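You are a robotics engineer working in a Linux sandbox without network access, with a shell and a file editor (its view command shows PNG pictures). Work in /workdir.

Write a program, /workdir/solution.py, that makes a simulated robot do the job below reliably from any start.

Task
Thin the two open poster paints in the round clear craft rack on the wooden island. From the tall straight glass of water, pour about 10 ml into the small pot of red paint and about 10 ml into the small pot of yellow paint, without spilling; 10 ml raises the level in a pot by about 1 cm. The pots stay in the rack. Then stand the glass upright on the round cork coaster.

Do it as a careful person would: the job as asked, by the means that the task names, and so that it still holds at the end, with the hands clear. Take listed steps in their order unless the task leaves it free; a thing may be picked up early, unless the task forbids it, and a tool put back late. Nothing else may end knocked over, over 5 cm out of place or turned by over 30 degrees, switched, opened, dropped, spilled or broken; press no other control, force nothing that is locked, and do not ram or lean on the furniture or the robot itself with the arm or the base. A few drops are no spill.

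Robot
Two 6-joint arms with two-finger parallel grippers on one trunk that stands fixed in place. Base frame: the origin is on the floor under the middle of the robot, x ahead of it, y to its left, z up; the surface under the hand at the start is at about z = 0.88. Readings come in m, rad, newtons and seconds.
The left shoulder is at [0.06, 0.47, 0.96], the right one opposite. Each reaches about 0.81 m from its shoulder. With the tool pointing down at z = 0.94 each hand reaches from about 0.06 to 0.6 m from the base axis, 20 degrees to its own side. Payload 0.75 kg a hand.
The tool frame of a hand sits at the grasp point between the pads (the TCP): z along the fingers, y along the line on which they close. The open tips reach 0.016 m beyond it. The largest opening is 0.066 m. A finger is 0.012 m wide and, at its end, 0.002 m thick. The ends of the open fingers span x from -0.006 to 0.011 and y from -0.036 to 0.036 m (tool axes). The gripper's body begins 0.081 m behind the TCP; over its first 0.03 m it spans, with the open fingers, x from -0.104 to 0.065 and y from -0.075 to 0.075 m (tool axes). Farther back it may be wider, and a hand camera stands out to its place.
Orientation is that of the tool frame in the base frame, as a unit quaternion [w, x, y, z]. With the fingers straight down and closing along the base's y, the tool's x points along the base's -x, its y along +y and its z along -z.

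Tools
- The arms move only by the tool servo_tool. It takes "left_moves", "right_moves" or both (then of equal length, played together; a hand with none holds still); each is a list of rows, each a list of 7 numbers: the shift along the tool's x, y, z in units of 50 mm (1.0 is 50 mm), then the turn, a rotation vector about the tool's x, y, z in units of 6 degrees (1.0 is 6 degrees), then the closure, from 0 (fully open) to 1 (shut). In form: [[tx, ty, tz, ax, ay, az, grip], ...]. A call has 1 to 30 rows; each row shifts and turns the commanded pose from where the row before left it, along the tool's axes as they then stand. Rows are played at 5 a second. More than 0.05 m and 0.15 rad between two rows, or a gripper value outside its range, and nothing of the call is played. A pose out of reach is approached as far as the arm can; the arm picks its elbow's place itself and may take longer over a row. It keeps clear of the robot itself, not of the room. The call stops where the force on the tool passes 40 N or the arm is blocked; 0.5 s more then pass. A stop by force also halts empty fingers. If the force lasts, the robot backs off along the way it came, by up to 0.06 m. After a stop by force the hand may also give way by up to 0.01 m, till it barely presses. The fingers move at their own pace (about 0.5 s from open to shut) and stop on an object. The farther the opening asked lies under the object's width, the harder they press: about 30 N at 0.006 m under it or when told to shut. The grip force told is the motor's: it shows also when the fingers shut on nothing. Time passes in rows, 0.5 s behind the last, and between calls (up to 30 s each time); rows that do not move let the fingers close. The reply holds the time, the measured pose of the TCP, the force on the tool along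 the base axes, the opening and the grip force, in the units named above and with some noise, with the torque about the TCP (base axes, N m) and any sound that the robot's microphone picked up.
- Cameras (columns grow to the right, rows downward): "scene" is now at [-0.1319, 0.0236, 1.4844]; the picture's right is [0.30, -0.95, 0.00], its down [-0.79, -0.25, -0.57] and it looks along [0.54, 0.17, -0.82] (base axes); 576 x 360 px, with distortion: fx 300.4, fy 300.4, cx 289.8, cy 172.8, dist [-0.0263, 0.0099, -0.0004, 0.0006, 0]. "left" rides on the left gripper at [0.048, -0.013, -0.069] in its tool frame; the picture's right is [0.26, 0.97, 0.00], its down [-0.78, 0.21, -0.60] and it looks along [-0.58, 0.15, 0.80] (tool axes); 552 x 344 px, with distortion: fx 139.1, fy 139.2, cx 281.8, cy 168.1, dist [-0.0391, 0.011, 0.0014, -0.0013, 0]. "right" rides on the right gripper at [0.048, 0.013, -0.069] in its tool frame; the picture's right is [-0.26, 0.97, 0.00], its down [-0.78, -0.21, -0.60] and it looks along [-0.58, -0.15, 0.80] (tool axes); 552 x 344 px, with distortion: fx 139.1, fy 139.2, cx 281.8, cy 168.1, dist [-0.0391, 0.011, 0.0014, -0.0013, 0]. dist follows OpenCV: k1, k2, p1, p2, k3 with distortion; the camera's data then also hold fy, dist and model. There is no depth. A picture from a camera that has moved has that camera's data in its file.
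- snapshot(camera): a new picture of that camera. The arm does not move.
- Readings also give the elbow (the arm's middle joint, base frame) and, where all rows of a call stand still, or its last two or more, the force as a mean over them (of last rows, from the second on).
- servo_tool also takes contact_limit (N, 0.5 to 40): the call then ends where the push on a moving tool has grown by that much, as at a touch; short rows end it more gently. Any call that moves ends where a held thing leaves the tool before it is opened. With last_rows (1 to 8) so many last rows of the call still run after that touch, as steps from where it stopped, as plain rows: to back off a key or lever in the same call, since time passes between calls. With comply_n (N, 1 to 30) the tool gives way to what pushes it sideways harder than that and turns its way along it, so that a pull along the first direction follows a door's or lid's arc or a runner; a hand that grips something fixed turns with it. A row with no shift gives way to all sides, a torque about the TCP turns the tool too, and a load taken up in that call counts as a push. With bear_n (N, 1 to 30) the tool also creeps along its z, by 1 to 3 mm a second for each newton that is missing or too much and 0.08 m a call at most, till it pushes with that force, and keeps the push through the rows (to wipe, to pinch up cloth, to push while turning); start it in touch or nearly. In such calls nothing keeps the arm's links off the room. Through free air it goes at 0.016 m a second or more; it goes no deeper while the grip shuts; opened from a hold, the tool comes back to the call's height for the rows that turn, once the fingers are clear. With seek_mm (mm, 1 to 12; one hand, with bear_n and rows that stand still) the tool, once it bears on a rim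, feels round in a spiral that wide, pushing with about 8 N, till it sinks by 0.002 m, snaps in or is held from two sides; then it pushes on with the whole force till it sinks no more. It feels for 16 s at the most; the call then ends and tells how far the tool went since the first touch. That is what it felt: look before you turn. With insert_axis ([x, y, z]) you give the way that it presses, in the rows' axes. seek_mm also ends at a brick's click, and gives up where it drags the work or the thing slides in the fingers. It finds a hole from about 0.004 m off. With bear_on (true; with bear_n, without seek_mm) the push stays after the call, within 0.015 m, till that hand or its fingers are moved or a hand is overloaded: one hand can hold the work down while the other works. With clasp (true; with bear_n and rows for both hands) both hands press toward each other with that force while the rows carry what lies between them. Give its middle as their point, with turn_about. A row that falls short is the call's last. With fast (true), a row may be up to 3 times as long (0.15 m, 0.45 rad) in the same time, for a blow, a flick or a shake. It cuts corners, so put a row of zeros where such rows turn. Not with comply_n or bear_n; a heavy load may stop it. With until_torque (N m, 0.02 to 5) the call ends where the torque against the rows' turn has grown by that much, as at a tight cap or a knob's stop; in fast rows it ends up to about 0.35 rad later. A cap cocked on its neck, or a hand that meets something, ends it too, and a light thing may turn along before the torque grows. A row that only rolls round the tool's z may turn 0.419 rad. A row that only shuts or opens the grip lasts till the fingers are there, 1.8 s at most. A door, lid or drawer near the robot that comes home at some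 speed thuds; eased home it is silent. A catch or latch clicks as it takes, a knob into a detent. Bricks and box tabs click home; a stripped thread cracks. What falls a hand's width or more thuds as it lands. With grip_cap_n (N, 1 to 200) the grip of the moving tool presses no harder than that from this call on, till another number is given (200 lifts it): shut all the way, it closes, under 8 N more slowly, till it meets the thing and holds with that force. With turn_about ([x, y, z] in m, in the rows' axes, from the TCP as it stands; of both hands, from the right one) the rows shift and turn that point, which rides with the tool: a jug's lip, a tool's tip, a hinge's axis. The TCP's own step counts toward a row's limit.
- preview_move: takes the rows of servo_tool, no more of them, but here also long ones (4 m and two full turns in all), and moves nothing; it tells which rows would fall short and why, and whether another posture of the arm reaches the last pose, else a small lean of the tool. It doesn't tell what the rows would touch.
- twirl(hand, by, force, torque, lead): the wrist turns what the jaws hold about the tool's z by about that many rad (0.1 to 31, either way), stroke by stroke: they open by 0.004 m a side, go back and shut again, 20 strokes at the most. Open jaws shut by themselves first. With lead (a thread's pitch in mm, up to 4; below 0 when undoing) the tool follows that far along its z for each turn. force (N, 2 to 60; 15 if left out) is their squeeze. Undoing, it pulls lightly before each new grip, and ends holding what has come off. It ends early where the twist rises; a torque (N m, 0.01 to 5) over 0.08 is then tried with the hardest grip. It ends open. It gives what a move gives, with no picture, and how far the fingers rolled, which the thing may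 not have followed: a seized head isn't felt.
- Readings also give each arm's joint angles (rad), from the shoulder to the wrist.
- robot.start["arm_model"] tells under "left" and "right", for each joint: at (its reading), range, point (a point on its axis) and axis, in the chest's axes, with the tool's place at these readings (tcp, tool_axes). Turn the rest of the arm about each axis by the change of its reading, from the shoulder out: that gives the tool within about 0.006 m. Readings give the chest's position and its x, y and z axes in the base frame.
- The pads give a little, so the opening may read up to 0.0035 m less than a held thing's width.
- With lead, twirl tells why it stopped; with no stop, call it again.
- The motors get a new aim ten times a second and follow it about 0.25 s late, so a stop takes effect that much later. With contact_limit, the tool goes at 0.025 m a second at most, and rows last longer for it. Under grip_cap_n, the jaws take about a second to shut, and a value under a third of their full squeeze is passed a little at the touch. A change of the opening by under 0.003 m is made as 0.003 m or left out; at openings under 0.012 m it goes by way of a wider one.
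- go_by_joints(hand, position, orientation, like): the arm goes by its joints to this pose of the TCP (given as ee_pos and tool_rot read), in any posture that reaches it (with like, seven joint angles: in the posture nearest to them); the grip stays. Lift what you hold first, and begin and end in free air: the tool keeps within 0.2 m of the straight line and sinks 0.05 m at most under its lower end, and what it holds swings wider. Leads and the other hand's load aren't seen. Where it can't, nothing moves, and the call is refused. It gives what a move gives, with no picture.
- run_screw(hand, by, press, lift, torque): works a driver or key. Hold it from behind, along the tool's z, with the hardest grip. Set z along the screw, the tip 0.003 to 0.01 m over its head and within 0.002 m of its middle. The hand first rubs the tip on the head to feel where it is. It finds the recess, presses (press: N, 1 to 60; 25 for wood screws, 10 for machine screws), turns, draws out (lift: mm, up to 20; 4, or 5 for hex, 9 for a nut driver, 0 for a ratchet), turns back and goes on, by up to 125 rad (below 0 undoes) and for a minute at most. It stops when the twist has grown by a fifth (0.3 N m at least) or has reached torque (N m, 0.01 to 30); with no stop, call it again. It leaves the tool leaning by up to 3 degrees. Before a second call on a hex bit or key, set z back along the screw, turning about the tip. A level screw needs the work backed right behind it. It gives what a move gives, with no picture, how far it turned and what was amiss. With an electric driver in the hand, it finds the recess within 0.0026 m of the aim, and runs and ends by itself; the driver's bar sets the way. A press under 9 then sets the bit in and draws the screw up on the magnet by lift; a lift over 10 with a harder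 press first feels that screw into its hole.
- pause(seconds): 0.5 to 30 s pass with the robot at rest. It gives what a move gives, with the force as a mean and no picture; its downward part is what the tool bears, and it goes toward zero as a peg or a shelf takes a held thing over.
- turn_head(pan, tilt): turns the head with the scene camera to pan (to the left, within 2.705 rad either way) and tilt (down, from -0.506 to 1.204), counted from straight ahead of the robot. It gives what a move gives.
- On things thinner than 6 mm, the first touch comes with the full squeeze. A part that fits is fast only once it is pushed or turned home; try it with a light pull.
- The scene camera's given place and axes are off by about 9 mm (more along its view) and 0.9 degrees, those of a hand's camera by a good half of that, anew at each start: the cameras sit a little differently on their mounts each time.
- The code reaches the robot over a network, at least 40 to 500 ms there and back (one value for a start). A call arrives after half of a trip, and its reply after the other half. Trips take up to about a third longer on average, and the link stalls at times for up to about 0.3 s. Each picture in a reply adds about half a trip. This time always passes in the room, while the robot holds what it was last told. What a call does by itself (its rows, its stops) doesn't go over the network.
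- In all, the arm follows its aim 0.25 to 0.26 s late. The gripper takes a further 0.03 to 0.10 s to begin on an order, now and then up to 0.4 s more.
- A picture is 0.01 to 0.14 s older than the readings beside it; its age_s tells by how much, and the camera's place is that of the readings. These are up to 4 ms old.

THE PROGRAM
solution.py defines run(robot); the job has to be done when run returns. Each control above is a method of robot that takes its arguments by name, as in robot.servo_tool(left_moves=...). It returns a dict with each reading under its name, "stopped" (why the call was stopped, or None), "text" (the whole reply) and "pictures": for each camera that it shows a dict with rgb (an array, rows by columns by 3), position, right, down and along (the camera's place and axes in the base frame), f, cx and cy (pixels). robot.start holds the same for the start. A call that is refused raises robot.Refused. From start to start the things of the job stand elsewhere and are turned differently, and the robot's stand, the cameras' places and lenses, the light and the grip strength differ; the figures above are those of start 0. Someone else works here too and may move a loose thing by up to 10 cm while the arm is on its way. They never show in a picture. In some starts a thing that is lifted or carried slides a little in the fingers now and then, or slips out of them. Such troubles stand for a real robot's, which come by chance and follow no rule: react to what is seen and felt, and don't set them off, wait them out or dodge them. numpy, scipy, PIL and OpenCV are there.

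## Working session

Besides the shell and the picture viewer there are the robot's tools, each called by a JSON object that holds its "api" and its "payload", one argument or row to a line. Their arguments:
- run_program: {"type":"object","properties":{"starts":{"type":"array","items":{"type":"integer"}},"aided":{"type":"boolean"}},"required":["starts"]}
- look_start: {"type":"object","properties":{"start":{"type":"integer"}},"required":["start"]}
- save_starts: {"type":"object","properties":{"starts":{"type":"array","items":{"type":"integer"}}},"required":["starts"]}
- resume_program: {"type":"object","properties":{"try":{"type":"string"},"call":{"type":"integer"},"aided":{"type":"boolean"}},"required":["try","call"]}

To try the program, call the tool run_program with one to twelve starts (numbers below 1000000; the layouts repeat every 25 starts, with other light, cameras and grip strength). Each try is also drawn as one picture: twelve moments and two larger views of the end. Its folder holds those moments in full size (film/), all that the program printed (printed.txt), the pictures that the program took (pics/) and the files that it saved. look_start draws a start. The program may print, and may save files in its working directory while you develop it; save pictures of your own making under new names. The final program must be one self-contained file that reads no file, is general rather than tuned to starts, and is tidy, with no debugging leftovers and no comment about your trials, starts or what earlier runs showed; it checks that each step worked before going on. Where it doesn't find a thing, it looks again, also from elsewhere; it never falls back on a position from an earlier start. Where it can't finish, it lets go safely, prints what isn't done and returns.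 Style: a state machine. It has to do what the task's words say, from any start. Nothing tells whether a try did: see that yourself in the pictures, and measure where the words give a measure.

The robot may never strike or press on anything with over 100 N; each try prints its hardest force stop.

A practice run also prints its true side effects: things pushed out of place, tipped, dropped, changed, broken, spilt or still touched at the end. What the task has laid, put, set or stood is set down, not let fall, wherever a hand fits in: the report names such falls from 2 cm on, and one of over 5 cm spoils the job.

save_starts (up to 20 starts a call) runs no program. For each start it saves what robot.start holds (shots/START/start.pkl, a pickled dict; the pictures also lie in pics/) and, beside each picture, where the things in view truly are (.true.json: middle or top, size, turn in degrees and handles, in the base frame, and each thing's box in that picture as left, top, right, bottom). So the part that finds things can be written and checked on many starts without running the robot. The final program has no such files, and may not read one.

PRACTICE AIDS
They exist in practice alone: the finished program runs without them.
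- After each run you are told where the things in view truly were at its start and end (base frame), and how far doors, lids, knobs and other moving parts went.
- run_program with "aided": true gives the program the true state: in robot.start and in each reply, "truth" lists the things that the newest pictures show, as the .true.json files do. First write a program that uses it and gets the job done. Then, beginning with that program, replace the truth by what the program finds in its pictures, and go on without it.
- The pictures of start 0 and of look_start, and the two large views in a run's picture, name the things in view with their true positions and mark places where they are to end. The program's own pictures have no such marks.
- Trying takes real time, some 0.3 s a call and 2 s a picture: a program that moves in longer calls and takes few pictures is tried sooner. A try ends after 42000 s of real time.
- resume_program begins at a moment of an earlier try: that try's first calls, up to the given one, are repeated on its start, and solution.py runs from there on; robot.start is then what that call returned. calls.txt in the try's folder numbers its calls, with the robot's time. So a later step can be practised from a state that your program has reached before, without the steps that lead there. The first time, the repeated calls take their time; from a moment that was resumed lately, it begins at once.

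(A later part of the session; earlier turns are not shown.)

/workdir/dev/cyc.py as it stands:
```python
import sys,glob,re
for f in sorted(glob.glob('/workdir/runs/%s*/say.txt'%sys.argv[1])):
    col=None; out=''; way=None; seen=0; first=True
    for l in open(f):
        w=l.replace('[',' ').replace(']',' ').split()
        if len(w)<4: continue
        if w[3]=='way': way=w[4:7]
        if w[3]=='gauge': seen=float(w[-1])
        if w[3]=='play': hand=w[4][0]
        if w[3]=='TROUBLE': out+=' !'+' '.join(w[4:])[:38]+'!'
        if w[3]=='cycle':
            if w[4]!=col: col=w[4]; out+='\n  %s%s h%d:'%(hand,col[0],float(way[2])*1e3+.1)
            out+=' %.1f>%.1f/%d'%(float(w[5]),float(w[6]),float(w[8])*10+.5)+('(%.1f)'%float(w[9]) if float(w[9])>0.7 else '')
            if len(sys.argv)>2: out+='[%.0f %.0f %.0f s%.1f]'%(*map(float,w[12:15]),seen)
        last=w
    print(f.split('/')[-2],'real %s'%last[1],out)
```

{"api": "run_program", "payload": {
  "starts": [124,125,127,128,130,131,134,135,136,138,139,140]
}}

```text
start 124: the program ran to its end; ended at 517 s after 297 calls; force stops 0; side effects: something was spilt; picture: runs/027_start124/film.png
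truly, at the start (base frame, m): tall glass middle [0.441, -0.027, 0.955], turned 92.0 degrees; poster paint pot middle [0.486, 0.269, 0.92], turned -82.0 degrees; poster paint pot middle [0.474, 0.12, 0.92], turned -90.0 degrees; coaster middle [0.469, -0.15, 0.883], turned 43.0 degrees; paint pot lid middle [0.443, 0.21, 0.951], turned -90.0 degrees; paint pot lid middle [0.45, 0.163, 0.951], turned -90.0 degrees; paint pot lid middle [0.491, 0.18, 0.951], turned -90.0 degrees; poster paint pot middle [0.443, 0.21, 0.92], turned -90.0 degrees; poster paint pot middle [0.45, 0.163, 0.92], turned -90.0 degrees; glue cap middle [0.551, 0.22, 1.029], turned -90.0 degrees; wooden craft stick middle [0.524, 0.127, 0.983], turned -90.0 degrees; glue cap middle [0.545, 0.288, 1.029], turned -90.0 degrees; wooden craft stick middle [0.535, 0.126, 0.983], turned -90.0 degrees; wooden craft stick middle [0.546, 0.125, 0.984], turned -90.0 degrees; poster paint pot middle [0.491, 0.18, 0.92], turned -90.0 degrees; glue cap middle [0.581, 0.181, 1.023], turned -90.0 degrees
truly, at the end (base frame, m): tall glass middle [0.471, -0.149, 0.961], turned 99.0 degrees; poster paint pot middle [0.486, 0.269, 0.92], turned -82.0 degrees; poster paint pot middle [0.474, 0.12, 0.92], turned -90.0 degrees; coaster middle [0.469, -0.149, 0.883], turned 43.0 degrees; glue cap middle [0.545, 0.288, 1.029], turned -90.0 degrees; paint pot lid middle [0.35, 0.46, 0.886], turned -90.0 degrees; paint pot lid middle [0.35, 0.4, 0.886], turned -90.0 degrees; glue cap middle [0.551, 0.22, 1.029], turned -90.0 degrees; craft glue bottle middle [0.545, 0.288, 0.954], turned -90.0 degrees; paint pot lid middle [0.443, 0.21, 0.951], turned -90.0 degrees; poster paint pot middle [0.443, 0.21, 0.92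], turned -90.0 degrees; glue cap middle [0.581, 0.181, 1.023], turned -90.0 degrees; paint pot lid middle [0.491, 0.18, 0.951], turned -90.0 degrees; tacky glue bottle middle [0.551, 0.22, 0.956], turned -90.0 degrees; paint pot lid middle [0.45, 0.163, 0.951], turned -90.0 degrees
truly, parts that move: craft turntable turns from 0 (shut) to 360 (open) degrees: -0 at the start, -0 to -0 on the way, -0 at the end
aim: the glass slid in the fingers
pour: the lip is no longer over the red pot
The red paint has got about 9.3 ml.
The yellow paint has got about 9.2 ml.
Both paints are thinned and the glass is on the coaster.

start 125: the program ran to its end; ended at 370 s after 211 calls; force stops 0; side effects: none; picture: runs/027_start125/film.png
truly, at the start (base frame, m): tall glass middle [0.393, -0.059, 0.955], turned 12.0 degrees; poster paint pot middle [0.328, 0.258, 0.92], turned -90.0 degrees; poster paint pot middle [0.343, 0.12, 0.92], turned -90.0 degrees; coaster middle [0.522, -0.134, 0.883], turned 153.0 degrees; glue cap middle [0.42, 0.22, 1.029], turned -90.0 degrees; glue cap middle [0.414, 0.288, 1.029], turned -90.0 degrees; paint pot lid middle [0.312, 0.21, 0.951], turned -90.0 degrees; paint pot lid middle [0.319, 0.163, 0.951], turned -90.0 degrees; glue cap middle [0.45, 0.181, 1.023], turned -90.0 degrees; paint pot lid middle [0.36, 0.18, 0.951], turned -90.0 degrees; wooden craft stick middle [0.393, 0.127, 0.983], turned -90.0 degrees; wooden craft stick middle [0.404, 0.126, 0.983], turned -90.0 degrees; wooden craft stick middle [0.415, 0.125, 0.984], turned -90.0 degrees; wooden craft stick middle [0.426, 0.125, 0.984], turned -90.0 degrees; poster paint pot middle [0.312, 0.21, 0.92], turned -90.0 degrees; tacky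 glue bottle middle [0.42, 0.22, 0.956], turned -90.0 degrees
truly, at the end (base frame, m): tall glass middle [0.524, -0.13, 0.961], turned -16.0 degrees; poster paint pot middle [0.328, 0.258, 0.92], turned -90.0 degrees; poster paint pot middle [0.343, 0.12, 0.92], turned -90.0 degrees; coaster middle [0.522, -0.134, 0.883], turned 153.0 degrees; glue cap middle [0.414, 0.288, 1.029], turned -90.0 degrees; glue cap middle [0.42, 0.22, 1.029], turned -90.0 degrees; paint pot lid middle [0.35, 0.46, 0.886], turned -90.0 degrees; craft glue bottle middle [0.414, 0.288, 0.954], turned -90.0 degrees; paint pot lid middle [0.35, 0.4, 0.886], turned -90.0 degrees; glue cap middle [0.45, 0.181, 1.023], turned -90.0 degrees; tacky glue bottle middle [0.42, 0.22, 0.956], turned -90.0 degrees; paint pot lid middle [0.312, 0.21, 0.951], turned -90.0 degrees; paint pot lid middle [0.361, 0.18, 0.951], turned -90.0 degrees; poster paint pot middle [0.312, 0.21, 0.92], turned -90.0 degrees; paper glue bottle middle [0.45, 0.181, 0.953], turned -90.0 degrees; paint pot lid middle [0.319, 0.163, 0.951], turned -90.0 degrees
truly, parts that move: craft turntable turns from 0 (shut) to 360 (open) degrees: 0.1 at the start, 0.1 to 0.1 on the way, 0.1 at the end
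aim: the left arm fell short of its aim
The red paint has got about 10.8 ml.
The yellow paint has got about 9.1 ml.
Both paints are thinned and the glass is on the coaster.

start 127: the program ran to its end; ended at 466 s after 289 calls; force stops 0; side effects: highball tipped; spilled 75 ml or g; highball was dropped, not set down; something was spilt; picture: runs/027_start127/film.png
truly, at the start (base frame, m): tall glass middle [0.389, 0.021, 0.955], turned -131.0 degrees; poster paint pot middle [0.414, 0.268, 0.92], turned 80.0 degrees; poster paint pot middle [0.412, 0.12, 0.92], turned -90.0 degrees; coaster middle [0.584, -0.081, 0.883], turned -68.0 degrees; paint pot lid middle [0.381, 0.21, 0.951], turned -90.0 degrees; paint pot lid middle [0.388, 0.163, 0.951], turned -90.0 degrees; glue cap middle [0.489, 0.22, 1.029], turned -90.0 degrees; glue cap middle [0.483, 0.288, 1.029], turned -90.0 degrees; paint pot lid middle [0.429, 0.18, 0.951], turned -90.0 degrees; poster paint pot middle [0.381, 0.21, 0.92], turned -90.0 degrees; wooden craft stick middle [0.462, 0.127, 0.983], turned -90.0 degrees; poster paint pot middle [0.388, 0.163, 0.92], turned -90.0 degrees; wooden craft stick middle [0.473, 0.126, 0.983], turned -90.0 degrees; glue cap middle [0.519, 0.181, 1.023], turned -90.0 degrees; wooden craft stick middle [0.484, 0.125, 0.984], turned -90.0 degrees; poster paint pot middle [0.429, 0.18, 0.92], turned -90.0 degrees
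truly, at the end (base frame, m): tall glass middle [0.401, -0.09, 0.911], turned 57.0 degrees; poster paint pot middle [0.435, 0.286, 0.92], turned 64.0 degrees; poster paint pot middle [0.393, 0.145, 0.92], turned -106.0 degrees; coaster middle [0.584, -0.081, 0.883], turned -68.0 degrees; glue cap middle [0.507, 0.287, 1.029], turned -106.0 degrees; glue cap middle [0.494, 0.22, 1.029], turned -106.0 degrees; paint pot lid middle [0.45, 0.46, 0.886], turned -90.0 degrees; paint pot lid middle [0.388, 0.24, 0.951], turned -106.0 degrees; paint pot lid middle [0.45, 0.4, 0.886], turned -90.0 degrees; craft glue bottle middle [0.507, 0.287, 0.954], turned -106.0 degrees; poster paint pot middle [0.388, 0.24, 0.92], turned -106.0 degrees; paint pot lid middle [0.382, 0.193, 0.951], turned -106.0 degrees; glue cap middle [0.512, 0.174, 1.023], turned -106.0 degrees; paint pot lid middle [0.426, 0.197, 0.951], turned -106.0 degrees; tacky glue bottle middle [0.494, 0.22, 0.956], turned -106.0 degrees; poster paint pot middle [0.382, 0.193, 0.92], turned -106.0 degrees
truly, parts that move: craft turntable turns from 0 (shut) to 360 (open) degrees: -0 at the start, -15.5 to 4.2 on the way, -15.5 at the end
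aim: the glass slid in the fingers
pour: the lip is no longer over the red pot
stand_aside: the place for the glass is too near the table's edge
The red paint has got about 10.7 ml.
take: the right arm was stopped: stopped in row 12 (right hand): the held thing left the tool; the commanded pose is now the measured one
recover: the glass is not in the fingers
The yellow paint has got about 10.5 ml.
set_on_coaster: the right arm was stopped: stopped in row 12 (right hand): the held thing left the tool; the commanded pose is now the measured one
recover: the glass is not in the fingers
survey: the rack or the standing glass was not found
survey: the rack or the standing glass was not found
survey: the rack or the standing glass was not found
Not done: the glass is not on the coaster

start 128: the program ran to its end; ended at 385 s after 233 calls; force stops 0; side effects: none; picture: runs/027_start128/film.png
truly, at the start (base frame, m): tall glass middle [0.454, -0.276, 0.955], turned -28.0 degrees; poster paint pot middle [0.378, 0.137, 0.92], turned -90.0 degrees; poster paint pot middle [0.393, -0.001, 0.92], turned -90.0 degrees; coaster middle [0.664, -0.212, 0.883], turned 24.0 degrees; paint pot lid middle [0.362, 0.089, 0.951], turned -90.0 degrees; paint pot lid middle [0.369, 0.042, 0.951], turned -90.0 degrees; glue cap middle [0.47, 0.099, 1.029], turned -90.0 degrees; paint pot lid middle [0.411, 0.059, 0.951], turned -90.0 degrees; glue cap middle [0.464, 0.167, 1.029], turned -90.0 degrees; wooden craft stick middle [0.443, 0.006, 0.983], turned -90.0 degrees; poster paint pot middle [0.362, 0.089, 0.92], turned -90.0 degrees; wooden craft stick middle [0.454, 0.005, 0.983], turned -90.0 degrees; poster paint pot middle [0.369, 0.042, 0.92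], turned -90.0 degrees; wooden craft stick middle [0.465, 0.004, 0.984], turned -90.0 degrees; glue cap middle [0.5, 0.06, 1.023], turned -90.0 degrees; wooden craft stick middle [0.476, 0.004, 0.984], turned -90.0 degrees
truly, at the end (base frame, m): tall glass middle [0.665, -0.211, 0.961], turned -64.0 degrees; poster paint pot middle [0.378, 0.137, 0.92], turned -90.0 degrees; poster paint pot middle [0.393, -0.001, 0.92], turned -90.0 degrees; coaster middle [0.664, -0.212, 0.883], turned 24.0 degrees; paint pot lid middle [0.35, 0.41, 0.886], turned -90.0 degrees; paint pot lid middle [0.35, 0.35, 0.886], turned -90.0 degrees; glue cap middle [0.464, 0.167, 1.029], turned -90.0 degrees
truly, parts that move: craft turntable turns from 0 (shut) to 360 (open) degrees: -0 at the start, -0 to -0 on the way, -0 at the end
The red paint has got about 10.0 ml.
The yellow paint has got about 9.1 ml.
Both paints are thinned and the glass is on the coaster.

start 130: the program ran to its end; ended at 405 s after 228 calls; force stops 0; side effects: none; picture: runs/027_start130/film.png
truly, at the start (base frame, m): tall glass middle [0.327, -0.089, 0.955], turned -71.0 degrees; poster paint pot middle [0.378, 0.169, 0.92], turned -90.0 degrees; poster paint pot middle [0.393, 0.031, 0.92], turned -90.0 degrees; coaster middle [0.586, -0.15, 0.883], turned -67.0 degrees; paint pot lid middle [0.362, 0.121, 0.951], turned -90.0 degrees; paint pot lid middle [0.369, 0.074, 0.951], turned -90.0 degrees; glue cap middle [0.47, 0.131, 1.029], turned -90.0 degrees; paint pot lid middle [0.41, 0.091, 0.951], turned -90.0 degrees; glue cap middle [0.464, 0.199, 1.029], turned -90.0 degrees; poster paint pot middle [0.362, 0.121, 0.92], turned -90.0 degrees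; wooden craft stick middle [0.443, 0.038, 0.983], turned -90.0 degrees; poster paint pot middle [0.369, 0.074, 0.92], turned -90.0 degrees; wooden craft stick middle [0.454, 0.037, 0.983], turned -90.0 degrees; art brush middle [0.465, -0.006, 0.967], turned -90.0 degrees; glue cap middle [0.5, 0.092, 1.023], turned -90.0 degrees; wooden craft stick middle [0.465, 0.036, 0.984], turned -90.0 degrees
truly, at the end (base frame, m): tall glass middle [0.587, -0.153, 0.961], turned -119.0 degrees; poster paint pot middle [0.378, 0.169, 0.92], turned -90.0 degrees; poster paint pot middle [0.393, 0.031, 0.92], turned -90.0 degrees; coaster middle [0.586, -0.15, 0.883], turned -67.0 degrees; paint pot lid middle [0.35, 0.45, 0.886], turned -90.0 degrees; paint pot lid middle [0.35, 0.51, 0.886], turned -90.0 degrees; glue cap middle [0.464, 0.199, 1.029], turned -90.0 degrees; glue cap middle [0.47, 0.131, 1.029], turned -90.0 degrees; craft glue bottle middle [0.464, 0.199, 0.954], turned -90.0 degrees
truly, parts that move: craft turntable turns from 0 (shut) to 360 (open) degrees: -0 at the start, -0 to -0 on the way, -0 at the end
take: the glass may have been moved
aim: the glass slid in the fingers
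The red paint has got about 10.2 ml.
The yellow paint has got about 9.1 ml.
set_on_coaster: the coaster was not found
set_on_coaster: the coaster was not found
Both paints are thinned and the glass is on the coaster.

start 131: the program ran to its end; ended at 224 s after 143 calls; force stops 0; side effects: none; picture: runs/027_start131/film.png
truly, at the start (base frame, m): tall glass middle [0.591, -0.107, 0.955], turned -136.0 degrees; poster paint pot middle [0.45, 0.158, 0.92], turned -90.0 degrees; poster paint pot middle [0.465, 0.02, 0.92], turned -90.0 degrees; coaster middle [0.546, -0.25, 0.883], turned 37.0 degrees; paint pot lid middle [0.434, 0.11, 0.951], turned -90.0 degrees; paint pot lid middle [0.441, 0.063, 0.951], turned -90.0 degrees; poster paint pot middle [0.434, 0.11, 0.92], turned -90.0 degrees; paint pot lid middle [0.482, 0.08, 0.951], turned -90.0 degrees; poster paint pot middle [0.441, 0.063, 0.92], turned -90.0 degrees; wooden craft stick middle [0.515, 0.027, 0.983], turned -90.0 degrees; glue cap middle [0.542, 0.12, 1.029], turned -90.0 degrees; wooden craft stick middle [0.526, 0.026, 0.983], turned -90.0 degrees; glue cap middle [0.536, 0.188, 1.029], turned -90.0 degrees; poster paint pot middle [0.482, 0.08, 0.92], turned -90.0 degrees; wooden craft stick middle [0.537, 0.025, 0.984], turned -90.0 degrees; wooden craft stick middle [0.548, 0.025, 0.984], turned -90.0 degrees
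truly, at the end (base frame, m): tall glass middle [0.554, -0.104, 0.955], turned -146.0 degrees; poster paint pot middle [0.45, 0.158, 0.92], turned -90.0 degrees; poster paint pot middle [0.465, 0.02, 0.92], turned -90.0 degrees; coaster middle [0.546, -0.25, 0.883], turned 37.0 degrees; paint pot lid middle [0.5, 0.36, 0.886], turned -90.0 degrees; glue cap middle [0.536, 0.188, 1.029], turned -90.0 degrees; paint pot lid middle [0.5, 0.3, 0.886], turned -90.0 degrees
truly, parts that move: craft turntable turns from 0 (shut) to 360 (open) degrees: -0 at the start, -0 to -0 on the way, -0 at the end
take: the right arm was stopped: stopped in row 8 (right hand): the held thing left the tool; the commanded pose is now the measured one
recover: the glass is not in the fingers
stand_aside: no bare place on the table can be reached
stand_aside: no bare place on the table can be reached
stand_aside: no bare place on the table can be reached
stand_aside: no bare place on the table can be reached
stand_aside: no bare place on the table can be reached
stand_aside: no bare place on the table can be reached
stand_aside: no bare place on the table can be reached
stand_aside: no bare place on the table can be reached
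stand_aside: no bare place on the table can be reached
stand_aside: no bare place on the table can be reached
stand_aside: no bare place on the table can be reached
stand_aside: no bare place on the table can be reached
stand_aside: no bare place on the table can be reached
stand_aside: no bare place on the table can be reached
stand_aside: no bare place on the table can be reached
stand_aside: no bare place on the table can be reached
stand_aside: no bare place on the table can be reached
Not done: the red paint has not got its 10 ml; the yellow paint has not got its 10 ml; the glass is not on the coaster

start 134: the program ran to its end; ended at 232 s after 138 calls; force stops 0; side effects: none; picture: runs/027_start134/film.png
truly, at the start (base frame, m): tall glass middle [0.483, -0.159, 0.955], turned -110.0 degrees; poster paint pot middle [0.335, 0.108, 0.92], turned -90.0 degrees; poster paint pot middle [0.35, -0.03, 0.92], turned -90.0 degrees; coaster middle [0.599, -0.369, 0.883], turned 61.0 degrees; art brush middle [0.422, -0.067, 0.967], turned -90.0 degrees; wooden craft stick middle [0.4, -0.023, 0.983], turned -90.0 degrees; wooden craft stick middle [0.411, -0.024, 0.983], turned -90.0 degrees; wooden craft stick middle [0.422, -0.025, 0.984], turned -90.0 degrees; wooden craft stick middle [0.433, -0.025, 0.984], turned -90.0 degrees; paint pot lid middle [0.326, 0.013, 0.951], turned -90.0 degrees; paint pot lid middle [0.35, 0.31, 0.886], turned -90.0 degrees; paint pot lid middle [0.367, 0.03, 0.951], turned -90.0 degrees; poster paint pot middle [0.326, 0.013, 0.92], turned -90.0 degrees; glue cap middle [0.457, 0.031, 1.023], turned -90.0 degrees; green pencil middle [0.467, -0.007, 0.971], turned -90.0 degrees; paint pot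 lid middle [0.35, 0.25, 0.886], turned -90.0 degrees
truly, at the end (base frame, m): tall glass middle [0.601, -0.374, 0.961], turned -103.0 degrees; poster paint pot middle [0.335, 0.108, 0.92], turned -90.0 degrees; poster paint pot middle [0.35, -0.03, 0.92], turned -90.0 degrees; coaster middle [0.599, -0.369, 0.883], turned 61.0 degrees; paint pot lid middle [0.35, 0.31, 0.886], turned -90.0 degrees; glue cap middle [0.421, 0.138, 1.029], turned -90.0 degrees; paint pot lid middle [0.35, 0.25, 0.886], turned -90.0 degrees
truly, parts that move: craft turntable turns from 0 (shut) to 360 (open) degrees: -0 at the start, -0 to -0 on the way, -0 at the end
aim: the glass slid in the fingers
The red paint has got about 9.6 ml.
The yellow paint has got about 10.0 ml.
Both paints are thinned and the glass is on the coaster.

start 135: the program ran to its end; ended at 309 s after 179 calls; force stops 0; side effects: none; picture: runs/027_start135/film.png
truly, at the start (base frame, m): tall glass middle [0.437, -0.053, 0.955], turned 92.0 degrees; poster paint pot middle [0.393, 0.208, 0.92], turned -90.0 degrees; poster paint pot middle [0.408, 0.07, 0.92], turned -90.0 degrees; coaster middle [0.598, -0.169, 0.883], turned 24.0 degrees; paint pot lid middle [0.377, 0.16, 0.951], turned -90.0 degrees; glue cap middle [0.485, 0.17, 1.029], turned -90.0 degrees; paint pot lid middle [0.384, 0.113, 0.951], turned -90.0 degrees; glue cap middle [0.479, 0.238, 1.029], turned -90.0 degrees; paint pot lid middle [0.426, 0.13, 0.951], turned -90.0 degrees; poster paint pot middle [0.377, 0.16, 0.92], turned -90.0 degrees; wooden craft stick middle [0.458, 0.077, 0.983], turned -90.0 degrees; glue cap middle [0.515, 0.131, 1.023], turned -90.0 degrees; wooden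 craft stick middle [0.469, 0.076, 0.983], turned -90.0 degrees; poster paint pot middle [0.384, 0.113, 0.92], turned -90.0 degrees; wooden craft stick middle [0.48, 0.075, 0.984], turned -90.0 degrees; poster paint pot middle [0.426, 0.13, 0.92], turned -90.0 degrees
truly, at the end (base frame, m): tall glass middle [0.594, -0.168, 0.961], turned 9.0 degrees; poster paint pot middle [0.393, 0.208, 0.92], turned -90.0 degrees; poster paint pot middle [0.408, 0.07, 0.92], turned -90.0 degrees; coaster middle [0.598, -0.169, 0.883], turned 24.0 degrees; glue cap middle [0.479, 0.238, 1.029], turned -90.0 degrees; paint pot lid middle [0.4, 0.41, 0.886], turned -90.0 degrees; paint pot lid middle [0.4, 0.35, 0.886], turned -90.0 degrees; glue cap middle [0.485, 0.17, 1.029], turned -90.0 degrees; craft glue bottle middle [0.479, 0.238, 0.954], turned -90.0 degrees; paint pot lid middle [0.377, 0.16, 0.951], turned -90.0 degrees; glue cap middle [0.515, 0.131, 1.023], turned -90.0 degrees
truly, parts that move: craft turntable turns from 0 (shut) to 360 (open) degrees: -0 at the start, -0 to -0 on the way, -0 at the end
The red paint has got about 9.7 ml.
The yellow paint has got about 8.8 ml.
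Both paints are thinned and the glass is on the coaster.

start 136: the program ran to its end; ended at 236 s after 137 calls; force stops 0; side effects: none; picture: runs/027_start136/film.png
truly, at the start (base frame, m): tall glass middle [0.484, -0.294, 0.955], turned 134.0 degrees; poster paint pot middle [0.422, 0.058, 0.92], turned -90.0 degrees; poster paint pot middle [0.437, -0.08, 0.92], turned -90.0 degrees; coaster middle [0.698, -0.268, 0.883], turned 28.0 degrees; paint pot lid middle [0.3, 0.26, 0.886], turned -90.0 degrees; paint pot lid middle [0.3, 0.2, 0.886], turned -90.0 degrees
truly, at the end (base frame, m): tall glass middle [0.697, -0.27, 0.961], turned -156.0 degrees; poster paint pot middle [0.422, 0.058, 0.92], turned -90.0 degrees; poster paint pot middle [0.437, -0.08, 0.92], turned -90.0 degrees; coaster middle [0.697, -0.268, 0.883], turned 28.0 degrees; paint pot lid middle [0.3, 0.26, 0.886], turned -90.0 degrees
truly, parts that move: craft turntable turns from 0 (shut) to 360 (open) degrees: -0 at the start, -0 to -0 on the way, -0 at the end
The red paint has got about 9.3 ml.
The yellow paint has got about 9.0 ml.
Both paints are thinned and the glass is on the coaster.

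start 138: the program ran to its end; ended at 405 s after 226 calls; force stops 0; side effects: none; picture: runs/027_start138/film.png
truly, at the start (base frame, m): tall glass middle [0.379, -0.195, 0.955], turned 18.0 degrees; poster paint pot middle [0.424, 0.158, 0.92], turned -90.0 degrees; poster paint pot middle [0.439, 0.02, 0.92], turned -90.0 degrees; coaster middle [0.634, -0.211, 0.883], turned -128.0 degrees; paint pot lid middle [0.408, 0.11, 0.951], turned -90.0 degrees; paint pot lid middle [0.415, 0.063, 0.951], turned -90.0 degrees; paint pot lid middle [0.457, 0.08, 0.951], turned -90.0 degrees; poster paint pot middle [0.408, 0.11, 0.92], turned -90.0 degrees; glue cap middle [0.516, 0.12, 1.029], turned -90.0 degrees; poster paint pot middle [0.415, 0.063, 0.92], turned -90.0 degrees; wooden craft stick middle [0.489, 0.027, 0.983], turned -90.0 degrees; glue cap middle [0.51, 0.188, 1.029], turned -90.0 degrees; wooden craft stick middle [0.5, 0.026, 0.983], turned -90.0 degrees; wooden craft stick middle [0.511, 0.025, 0.984], turned -90.0 degrees; poster paint pot middle [0.457, 0.08, 0.92], turned -90.0 degrees; glue cap middle [0.546, 0.081, 1.023], turned -90.0 degrees
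truly, at the end (base frame, m): tall glass middle [0.633, -0.212, 0.961], turned -53.0 degrees; poster paint pot middle [0.424, 0.158, 0.92], turned -90.0 degrees; poster paint pot middle [0.439, 0.02, 0.92], turned -90.0 degrees; coaster middle [0.634, -0.211, 0.883], turned -128.0 degrees; paint pot lid middle [0.3, 0.36, 0.886], turned -90.0 degrees; glue cap middle [0.51, 0.188, 1.029], turned -90.0 degrees; paint pot lid middle [0.3, 0.3, 0.886], turned -90.0 degrees; craft glue bottle middle [0.51, 0.188, 0.954], turned -90.0 degrees
truly, parts that move: craft turntable turns from 0 (shut) to 360 (open) degrees: -0 at the start, -0 to -0 on the way, -0 at the end
The red paint has got about 9.1 ml.
The yellow paint has got about 8.7 ml.
Both paints are thinned and the glass is on the coaster.

start 139: the program ran to its end; ended at 365 s after 180 calls; force stops 0; side effects: none; picture: runs/027_start139/film.png
truly, at the start (base frame, m): tall glass middle [0.408, -0.128, 0.955], turned -22.0 degrees; poster paint pot middle [0.43, 0.116, 0.92], turned -94.0 degrees; poster paint pot middle [0.443, -0.032, 0.92], turned -90.0 degrees; coaster middle [0.634, -0.225, 0.883], turned 166.0 degrees; paint pot lid middle [0.412, 0.058, 0.951], turned -90.0 degrees; paint pot lid middle [0.419, 0.011, 0.951], turned -90.0 degrees; poster paint pot middle [0.412, 0.058, 0.92], turned -90.0 degrees; glue cap middle [0.514, 0.136, 1.029], turned -90.0 degrees; paint pot lid middle [0.461, 0.028, 0.951], turned -90.0 degrees; glue cap middle [0.52, 0.068, 1.029], turned -90.0 degrees; poster paint pot middle [0.419, 0.011, 0.92], turned -90.0 degrees; wooden craft stick middle [0.493, -0.025, 0.983], turned -90.0 degrees; poster paint pot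 middle [0.461, 0.028, 0.92], turned -90.0 degrees; wooden craft stick middle [0.504, -0.026, 0.983], turned -90.0 degrees; glue cap middle [0.55, 0.029, 1.023], turned -90.0 degrees; wooden craft stick middle [0.515, -0.027, 0.984], turned -90.0 degrees
truly, at the end (base frame, m): tall glass middle [0.636, -0.224, 0.961], turned -80.0 degrees; poster paint pot middle [0.43, 0.116, 0.92], turned -94.0 degrees; poster paint pot middle [0.443, -0.032, 0.92], turned -90.0 degrees; coaster middle [0.634, -0.225, 0.883], turned 166.0 degrees; paint pot lid middle [0.4, 0.36, 0.886], turned -90.0 degrees; paint pot lid middle [0.4, 0.3, 0.886], turned -90.0 degrees; glue cap middle [0.514, 0.136, 1.029], turned -90.0 degrees
truly, parts that move: craft turntable turns from 0 (shut) to 360 (open) degrees: -0 at the start, -0 to -0 on the way, -0 at the end
The red paint has got about 10.5 ml.
The yellow paint has got about 9.7 ml.
Both paints are thinned and the glass is on the coaster.

start 140: the program ran to its end; ended at 455 s after 214 calls; force stops 0; side effects: none; picture: runs/027_start140/film.png
truly, at the start (base frame, m): tall glass middle [0.409, -0.142, 0.955], turned 58.0 degrees; poster paint pot middle [0.339, 0.158, 0.92], turned -90.0 degrees; poster paint pot middle [0.354, 0.02, 0.92], turned -90.0 degrees; coaster middle [0.623, -0.194, 0.883], turned 147.0 degrees; glue cap middle [0.431, 0.12, 1.029], turned -90.0 degrees; paint pot lid middle [0.33, 0.063, 0.951], turned -90.0 degrees; paint pot lid middle [0.323, 0.11, 0.951], turned -90.0 degrees; wooden craft stick middle [0.404, 0.027, 0.983], turned -90.0 degrees; paint pot lid middle [0.372, 0.08, 0.951], turned -90.0 degrees; glue cap middle [0.425, 0.188, 1.029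], turned -90.0 degrees; wooden craft stick middle [0.415, 0.026, 0.983], turned -90.0 degrees; glue cap middle [0.461, 0.081, 1.023], turned -90.0 degrees; wooden craft stick middle [0.426, 0.025, 0.984], turned -90.0 degrees; wooden craft stick middle [0.437, 0.025, 0.984], turned -90.0 degrees; poster paint pot middle [0.33, 0.063, 0.92], turned -90.0 degrees; poster paint pot middle [0.323, 0.11, 0.92], turned -90.0 degrees
truly, at the end (base frame, m): tall glass middle [0.624, -0.195, 0.961], turned 14.0 degrees; poster paint pot middle [0.339, 0.158, 0.92], turned -90.0 degrees; poster paint pot middle [0.354, 0.02, 0.92], turned -90.0 degrees; coaster middle [0.623, -0.194, 0.883], turned 147.0 degrees; glue cap middle [0.425, 0.188, 1.029], turned -90.0 degrees; paint pot lid middle [0.35, 0.36, 0.886], turned -90.0 degrees; paint pot lid middle [0.35, 0.3, 0.886], turned -90.0 degrees; craft glue bottle middle [0.425, 0.188, 0.954], turned -90.0 degrees; glue cap middle [0.431, 0.12, 1.029], turned -90.0 degrees
truly, parts that move: craft turntable turns from 0 (shut) to 360 (open) degrees: -0 at the start, -0 to -0 on the way, -0 at the end
The red paint has got about 9.7 ml.
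The yellow paint has got about 9.2 ml.
Both paints are thinned and the glass is on the coaster.
```

```bash
cd /workdir/dev; python cyc.py 027 2>&1 | cut -c1-260
```

```text
027_start124 real 4372  !the glass slid in the fingers!
  lr h24: 70.5>10.1/0 72.7>10.0/0 74.9>10.1/0 !the lip is no longer over the red pot! 74.9>9.7/0 77.0>8.6/1(1.1) 77.8>7.2/1(2.8) 78.4>4.3/0(5.3) 78.6>5.9/4(7.2) 79.1>4.5/8(9.3)
  ly h15: 70.5>10.5/0 72.7>10.6/0 74.9>10.5/0 77.1>9.5/0 78.4>9.2/0(1.5) 79.6>7.3/0(3.3) 79.7>4.6/0(5.4) 79.9>3.8/0(6.6) 79.8>4.1/3(7.4) 80.8>0.0/3(8.7) 80.1>0.0/6(9.2)
027_start125 real 3439  !the left arm fell short of its aim!
  lr h18: 70.5>10.3/0 72.7>9.9/1 74.9>7.0/1(2.7) 75.2>4.2/1(5.7) 75.0>4.7/7(7.8) 75.2>10.0/13(10.8)
  ry h15: 70.5>10.9/0 72.7>11.1/0 74.9>11.1/0 77.1>8.6/0(1.7) 78.0>6.9/0(4.0) 77.9>5.5/0(5.4) 78.4>5.2/5(7.3) 78.9>0.0/6(9.1)
027_start127 real 4443  !the glass slid in the fingers!
  lr h21: 70.5>9.1/0 !the lip is no longer over the red pot! !the place for the glass is too near th! 70.5>10.3/1 72.7>10.4/1 74.9>10.6/1 76.2>10.4/1 77.2>10.0/1 79.0>8.1/2(0.9) 80.2>4.5/3(4.9) 80.2>3.5/9(8.3) 79.6>0.0/12(10.7) !the right arm was stopped: stop
  ry h15: 70.5>11.2/0 72.7>11.1/0 74.9>11.1/0 77.1>11.3/1 79.3>9.0/1(1.7) 80.2>7.4/0(3.8) 80.1>7.3/0(4.6) 81.0>6.5/1(5.7) 81.1>5.0/2(6.5) 81.2>5.0/2(6.9) 82.6>0.0/11(10.5) !the right arm was stopped: stopped in ! !the glass is not in the fingers! !the rack or 
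027_start128 real 3783 
  lr h18: 70.5>9.5/0 72.7>9.5/0 74.9>9.4/0 77.1>9.6/0 79.3>8.9/0 80.9>3.6/0(4.4) 80.9>3.0/5(7.3) 81.1>4.2/10(10.0)
  ry h15: 70.5>12.0/0 72.7>11.8/0 74.9>12.0/0 77.1>11.8/0 79.3>9.6/0(1.9) 80.0>7.8/1(4.2) 80.5>6.8/0(5.5) 80.5>5.9/0(6.4) 80.6>5.4/0(6.8) 81.0>4.4/2(7.3) 82.1>0.0/6(9.1)
027_start130 real 3182  !the glass may have been moved! !the glass slid in the fingers!
  lr h18: 70.5>10.3/0 72.7>10.7/0 74.9>9.4/1 76.4>4.6/4(6.1) 75.7>3.0/7(7.9) 76.0>0.0/10(10.2)
  ry h18: 70.5>11.9/0 72.7>11.8/0 74.9>11.7/0 77.1>9.0/0(2.4) 77.5>6.0/0(5.4) 77.5>3.7/2(7.6) 77.8>2.8/5(9.1) !the coaster was not found! !the coaster was not found!
027_start131 real 466  !the right arm was stopped: stopped in ! !the glass is not in the fingers! !no bare place on the table can be reac! !no bare place on the table can be reac! !no bare place on the table can be reac! !no bare place on the table can be reac
027_start134 real 2809  !the glass slid in the fingers!
  rr h18: 70.5>9.8/0 72.7>10.3/0 74.9>10.2/0 77.1>4.5/1(3.3) 76.7>4.5/0(5.5) 77.3>0.0/10(9.6)
  ry h18: 70.5>11.6/0 72.7>11.5/0 74.9>11.3/0 77.1>8.3/0(2.8) 77.3>5.7/1(5.5) 77.3>5.0/1(6.7) 77.3>3.7/7(8.0) 77.7>0.0/9(10.0)
027_start135 real 2955 
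  lr h12: 70.5>10.5/0 72.7>10.3/0 74.9>10.4/0 77.1>10.6/0 79.3>9.8/0 80.6>5.7/1(4.3) 80.9>4.6/8(7.9) 80.5>2.8/11(9.7)
  ry h15: 70.5>11.2/0 72.7>11.2/1 74.9>11.2/1 77.1>11.2/1 79.3>10.4/2 80.6>9.5/1(1.8) 81.6>7.6/0(3.7) 81.6>5.1/0(5.7) 81.8>6.8/4(7.4) 82.4>3.3/6(8.6) 81.6>3.6/7(8.8)
027_start136 real 3057 
  rr h18: 70.5>9.1/0 72.7>9.3/0 74.9>9.1/0 77.1>8.5/1 78.8>6.6/1(2.4) 79.3>5.1/0(4.2) 79.9>4.6/1(5.7) 79.9>5.3/3(7.0) 80.7>4.7/5(8.5) 79.9>3.9/8(9.3)
  ry h18: 70.5>11.7/0 72.7>11.7/0 74.9>11.7/0 77.1>11.5/1 79.3>10.1/0(1.2) 80.2>9.4/0(2.4) 80.9>6.9/0(4.7) 81.3>4.9/2(6.7) 80.9>3.2/6(8.3) 80.9>3.5/8(9.0)
027_start138 real 3279 
  lr h18: 70.5>11.3/0 72.7>11.1/0 74.9>11.1/0 77.1>10.1/1(0.9) 78.2>9.8/0(1.7) 79.3>6.8/0(4.2) 79.7>5.4/3(6.4) 79.3>5.8/5(7.8) 79.7>3.5/9(9.1)
  ry h15: 70.5>11.5/0 72.7>11.4/0 74.9>11.4/0 77.1>11.5/0 79.3>11.5/1 81.5>9.4/0(1.6) 82.5>9.7/0(2.3) 83.3>3.0/4(7.6) 82.9>3.4/7(8.6) 82.0>2.5/5(8.7)
027_start139 real 3666 
  lr h12: 70.5>10.0/0 72.7>10.3/0 74.9>10.1/0 77.1>9.0/0(0.7) 78.4>9.1/0(1.4) 79.7>5.7/0(4.2) 80.0>4.2/4(6.6) 79.4>5.1/7(8.3) 79.5>0.0/12(10.5)
  ry h15: 70.5>12.0/0 72.7>12.0/0 74.9>11.8/0 77.1>9.8/1(1.6) 78.0>10.0/0(2.4) 78.8>9.9/1(3.1) 79.4>7.6/0(4.4) 80.1>5.9/1(6.1) 79.9>3.7/9(8.3) 79.6>3.0/12(9.7)
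027_start140 real 3871 
  lr h18: 70.5>10.2/0 72.7>10.5/0 74.9>9.5/0 76.6>6.0/4(5.4) 76.2>0.0/10(9.7)
  ry h15: 70.5>11.8/0 72.7>11.7/0 74.9>11.4/0 77.1>10.0/0(1.5) 78.1>7.7/0(4.0) 77.9>6.6/1(5.4) 78.4>6.6/4(7.1) 79.1>0.0/6(9.2)
```

```bash
cd /workdir; grep -v " play " runs/027_start131/say.txt | cut -c1-220 | head -90
```

```text
   0.0    0 #2 STATE survey
  11.1   12 #9 rack 0.578 0.429 0.322 0.0
  11.1   13 #10 glass [ 0.57  -0.121  0.88 ] 1.002
  11.1   13 #11 coaster from head [ 0.523 -0.26   0.886] 0.568
  11.1   13 #12 STATE choose
  11.1   15 #13 pourer red {'right': -1, 'left': np.float64(0.006133966486319302)}
  11.1   15 #14 STATE take
  11.1   19 #15 pourer yellow {'right': np.float64(0.00608196812164166), 'left': np.float64(0.007218263057742262)}
  11.1   20 #16 stance Stance(azimuth=np.float64(1.2217304763960306), flip=np.float64(1.0), before=array([0.239, 0.403, 1.689, 1.681, 0.96 , 1.078]), above=array([0.362, 0.449, 1.367, 1.508, 0.837, 1.428]), score=np.floa
  11.1   20 #17 route right [-0.026 -0.195  1.152  0.023  1.897 -0.01 ] [array([0.198, 0.217, 1.259, 0.768, 1.228, 2.015])]
  23.1   32 #23 mount right [ 40.54    5.642 -65.136]
  23.1   34 #25 sight [21.6   10.037 10.389] [-4.025  0.926] 0.476 True
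  23.1   35 #26 stance Stance(azimuth=np.float64(1.2217304763960306), flip=np.float64(1.0), before=array([0.249, 0.471, 1.575, 1.654, 0.946, 1.134]), above=array([0.365, 0.535, 1.225, 1.458, 0.839, 1.504]), score=np.floa
  23.1   35 #27 route right [0.202 0.216 1.253 0.761 1.225 2.016] [array([0.249, 0.471, 1.575, 1.654, 0.946, 1.134])]
  27.5   46 #32 rim [ 588.545 -112.205 1031.056] [-4.701  1.429] 0.494 True
  31.6   51 #37 rim [ 588.061 -110.445 1030.203] [-4.508  1.652] 0.479 True
  31.6   51 #38 aside [-12.964  -2.667  46.206]
  34.6   57 #43 rim [ 587.729 -109.706 1030.02 ] [-4.473  1.689] 0.472 True
  34.6   57 #44 aside [-8.381 -1.057 30.154]
  37.2   62 #49 rim [ 586.778 -108.686 1030.298] [-4.831  1.574] 0.466 True
  37.2   62 #50 aside [-2.649 -0.572 16.295]
  40.4   72 #55 rim [ 586.615 -107.186 1029.278] [-4.921  1.686] 0.461 True
  40.4   72 #56 aside [-2.201 -1.478 -1.726]
  45.6   79 #61 hold [ 36.243   0.994 -11.527] [ 56.043   1.247 -11.849] 0.498
  48.1   84 #66 hold [ 36.124   0.998 -11.849] [ 55.935   1.061 -12.366] 0.492
  51.2  109 #69 TROUBLE the right arm was stopped: stopped in row 8 (right hand): the held thing left the tool; the commanded pose is now the measured one 
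  51.2  109 #70 STATE recover
  51.2  109 #71 TROUBLE the glass is not in the fingers 
  51.2  109 #72 STATE recover
  56.1  115 #77 STATE survey
  57.6  117 #80 route right [0.26  0.337 1.414 1.45  0.92  1.398] [array([ 0.  , -0.2 ,  1.15,  0.  ,  1.9 ,  0.  ])]
  68.5  130 #87 rack 0.58 0.426 0.331 0.0
  68.5  130 #88 glass [ 0.575 -0.116  0.88 ] 0.986
  68.5  130 #89 coaster from head [ 0.523 -0.26   0.886] 0.555
  68.5  130 #90 STATE choose
  68.5  130 #91 STATE take
  68.5  131 #92 stance Stance(azimuth=np.float64(1.2217304763960306), flip=np.float64(1.0), before=array([0.257, 0.49 , 1.545, 1.649, 0.938, 1.147]), above=array([0.371, 0.56 , 1.185, 1.444, 0.835, 1.525]), score=np.floa
  68.5  131 #93 route right [-0.016 -0.201  1.152  0.012  1.892 -0.005] [array([0.219, 0.331, 1.095, 0.748, 1.25 , 2.068])]
  78.4  143 #100 sight [-0.52  -0.061  9.857] [-4.269  1.396] 0.494 True
  78.4  144 #101 stance Stance(azimuth=np.float64(1.2217304763960306), flip=np.float64(1.0), before=array([0.257, 0.489, 1.547, 1.65 , 0.938, 1.145]), above=array([0.371, 0.558, 1.188, 1.446, 0.835, 1.523]), score=np.flo
  78.4  144 #102 route right [0.222 0.333 1.093 0.742 1.253 2.068] [array([0.257, 0.489, 1.547, 1.65 , 0.938, 1.145])]
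  82.8  150 #107 rim [ 591.781 -105.491 1031.914] [-4.893  1.502] 0.455 True
  86.4  157 #112 rim [ 592.057 -105.154 1030.064] [-4.748  1.411] 0.494 True
  86.4  157 #113 aside [-12.254  -2.645  46.756]
  89.4  163 #118 rim [ 591.457 -104.137 1030.356] [-4.763  1.66 ] 0.469 True
  89.4  163 #119 aside [-6.834 -2.127 30.697]
  91.8  168 #124 rim [ 591.549 -104.248 1029.759] [-4.56   1.685] 0.477 True
  91.8  168 #125 aside [-7.405 -0.929 28.523]
  94.5  174 #130 rim [ 591.038 -103.586 1030.508] [-4.793  1.599] 0.486 True
  94.5  174 #131 aside [-4.627 -0.532 16.102]
  97.8  182 #136 rim [ 590.84  -101.729 1030.47 ] [-4.455  1.257] 0.481 True
  97.8  182 #137 aside [-0.378 -0.794 -1.669]
 103.2  191 #142 hold [ 38.986   0.078 -10.784] [ 56.067   0.161 -11.8  ] 0.494
 105.5  197 #147 hold [ 38.77    0.328 -10.463] [ 56.036   0.286 -11.946] 0.475
 109.3  207 #152 hold [ 38.565   0.886 -10.437] [ 55.996   1.09  -12.087] 0.518
 109.3  207 #153 STATE choose
 109.3  207 #154 STATE stand_aside
 109.3  207 #155 relay [ 0.591 -0.102  0.88 ] -1.0 6
 109.3  207 #156 TROUBLE no bare place on the table can be reached 
 109.3  207 #157 STATE recover
 109.3  209 #160 hold [ 38.571   0.828 -10.388] [ 55.994   1.054 -12.097] 0.52
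 109.3  209 #161 STATE survey
 109.3  209 #162 route right [0.38  0.553 1.223 1.457 0.812 1.415] [array([0.059, 0.14 , 1.603, 1.372, 0.955, 1.576]), array([-0.498, -0.421,  2.146,  1.412,  1.079,  1.492])]
 120.6  233 #169 rack 0.575 0.431 0.329 0.017
 120.6  233 #170 coaster from head [ 0.523 -0.26   0.886] 0.568
 120.6  233 #171 STATE choose
 120.6  233 #172 STATE stand_aside
 120.6  233 #173 relay [ 0.591 -0.102  0.88 ] -1.0 12
 120.6  233 #174 TROUBLE no bare place on the table can be reached 
 120.6  233 #175 STATE recover
 120.6  236 #178 hold [ 38.237   0.885 -12.117] [ 55.789   0.484 -13.043] 0.56
 120.6  236 #179 STATE survey
 120.6  236 #180 route right [-0.513 -0.415  2.15   1.424  1.094  1.482] [array([-0.494, -0.421,  2.14 ,  1.399,  1.076,  1.508])]
 124.2  243 #185 rack 0.577 0.431 0.33 0.017
 124.2  243 #186 coaster from head [ 0.523 -0.26   0.886] 0.589
 124.2  243 #187 STATE choose
 124.2  243 #188 STATE stand_aside
 124.2  243 #189 relay [ 0.591 -0.102  0.88 ] -1.0 12
 124.2  243 #190 TROUBLE no bare place on the table can be reached 
 124.2  243 #191 STATE recover
 124.2  246 #194 hold [ 38.125   0.88  -11.977] [ 55.84    0.483 -12.825] 0.552
 124.2  246 #195 STATE survey
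 124.2  246 #196 route right [-0.494 -0.422  2.149  1.401  1.073  1.508] [array([-0.492, -0.421,  2.138,  1.395,  1.074,  1.513])]
 127.7  253 #201 rack 0.577 0.432 0.329 0.017
 127.7  253 #202 coaster from head [ 0.523 -0.26   0.886] 0.568
 127.7  253 #203 STATE choose
 127.7  253 #204 STATE stand_aside
 127.7  253 #205 relay [ 0.591 -0.102  0.88 ] -1.0 12
 127.7  253 #206 TROUBLE no bare place on the table can be reached 
 127.7  253 #207 STATE recover
```

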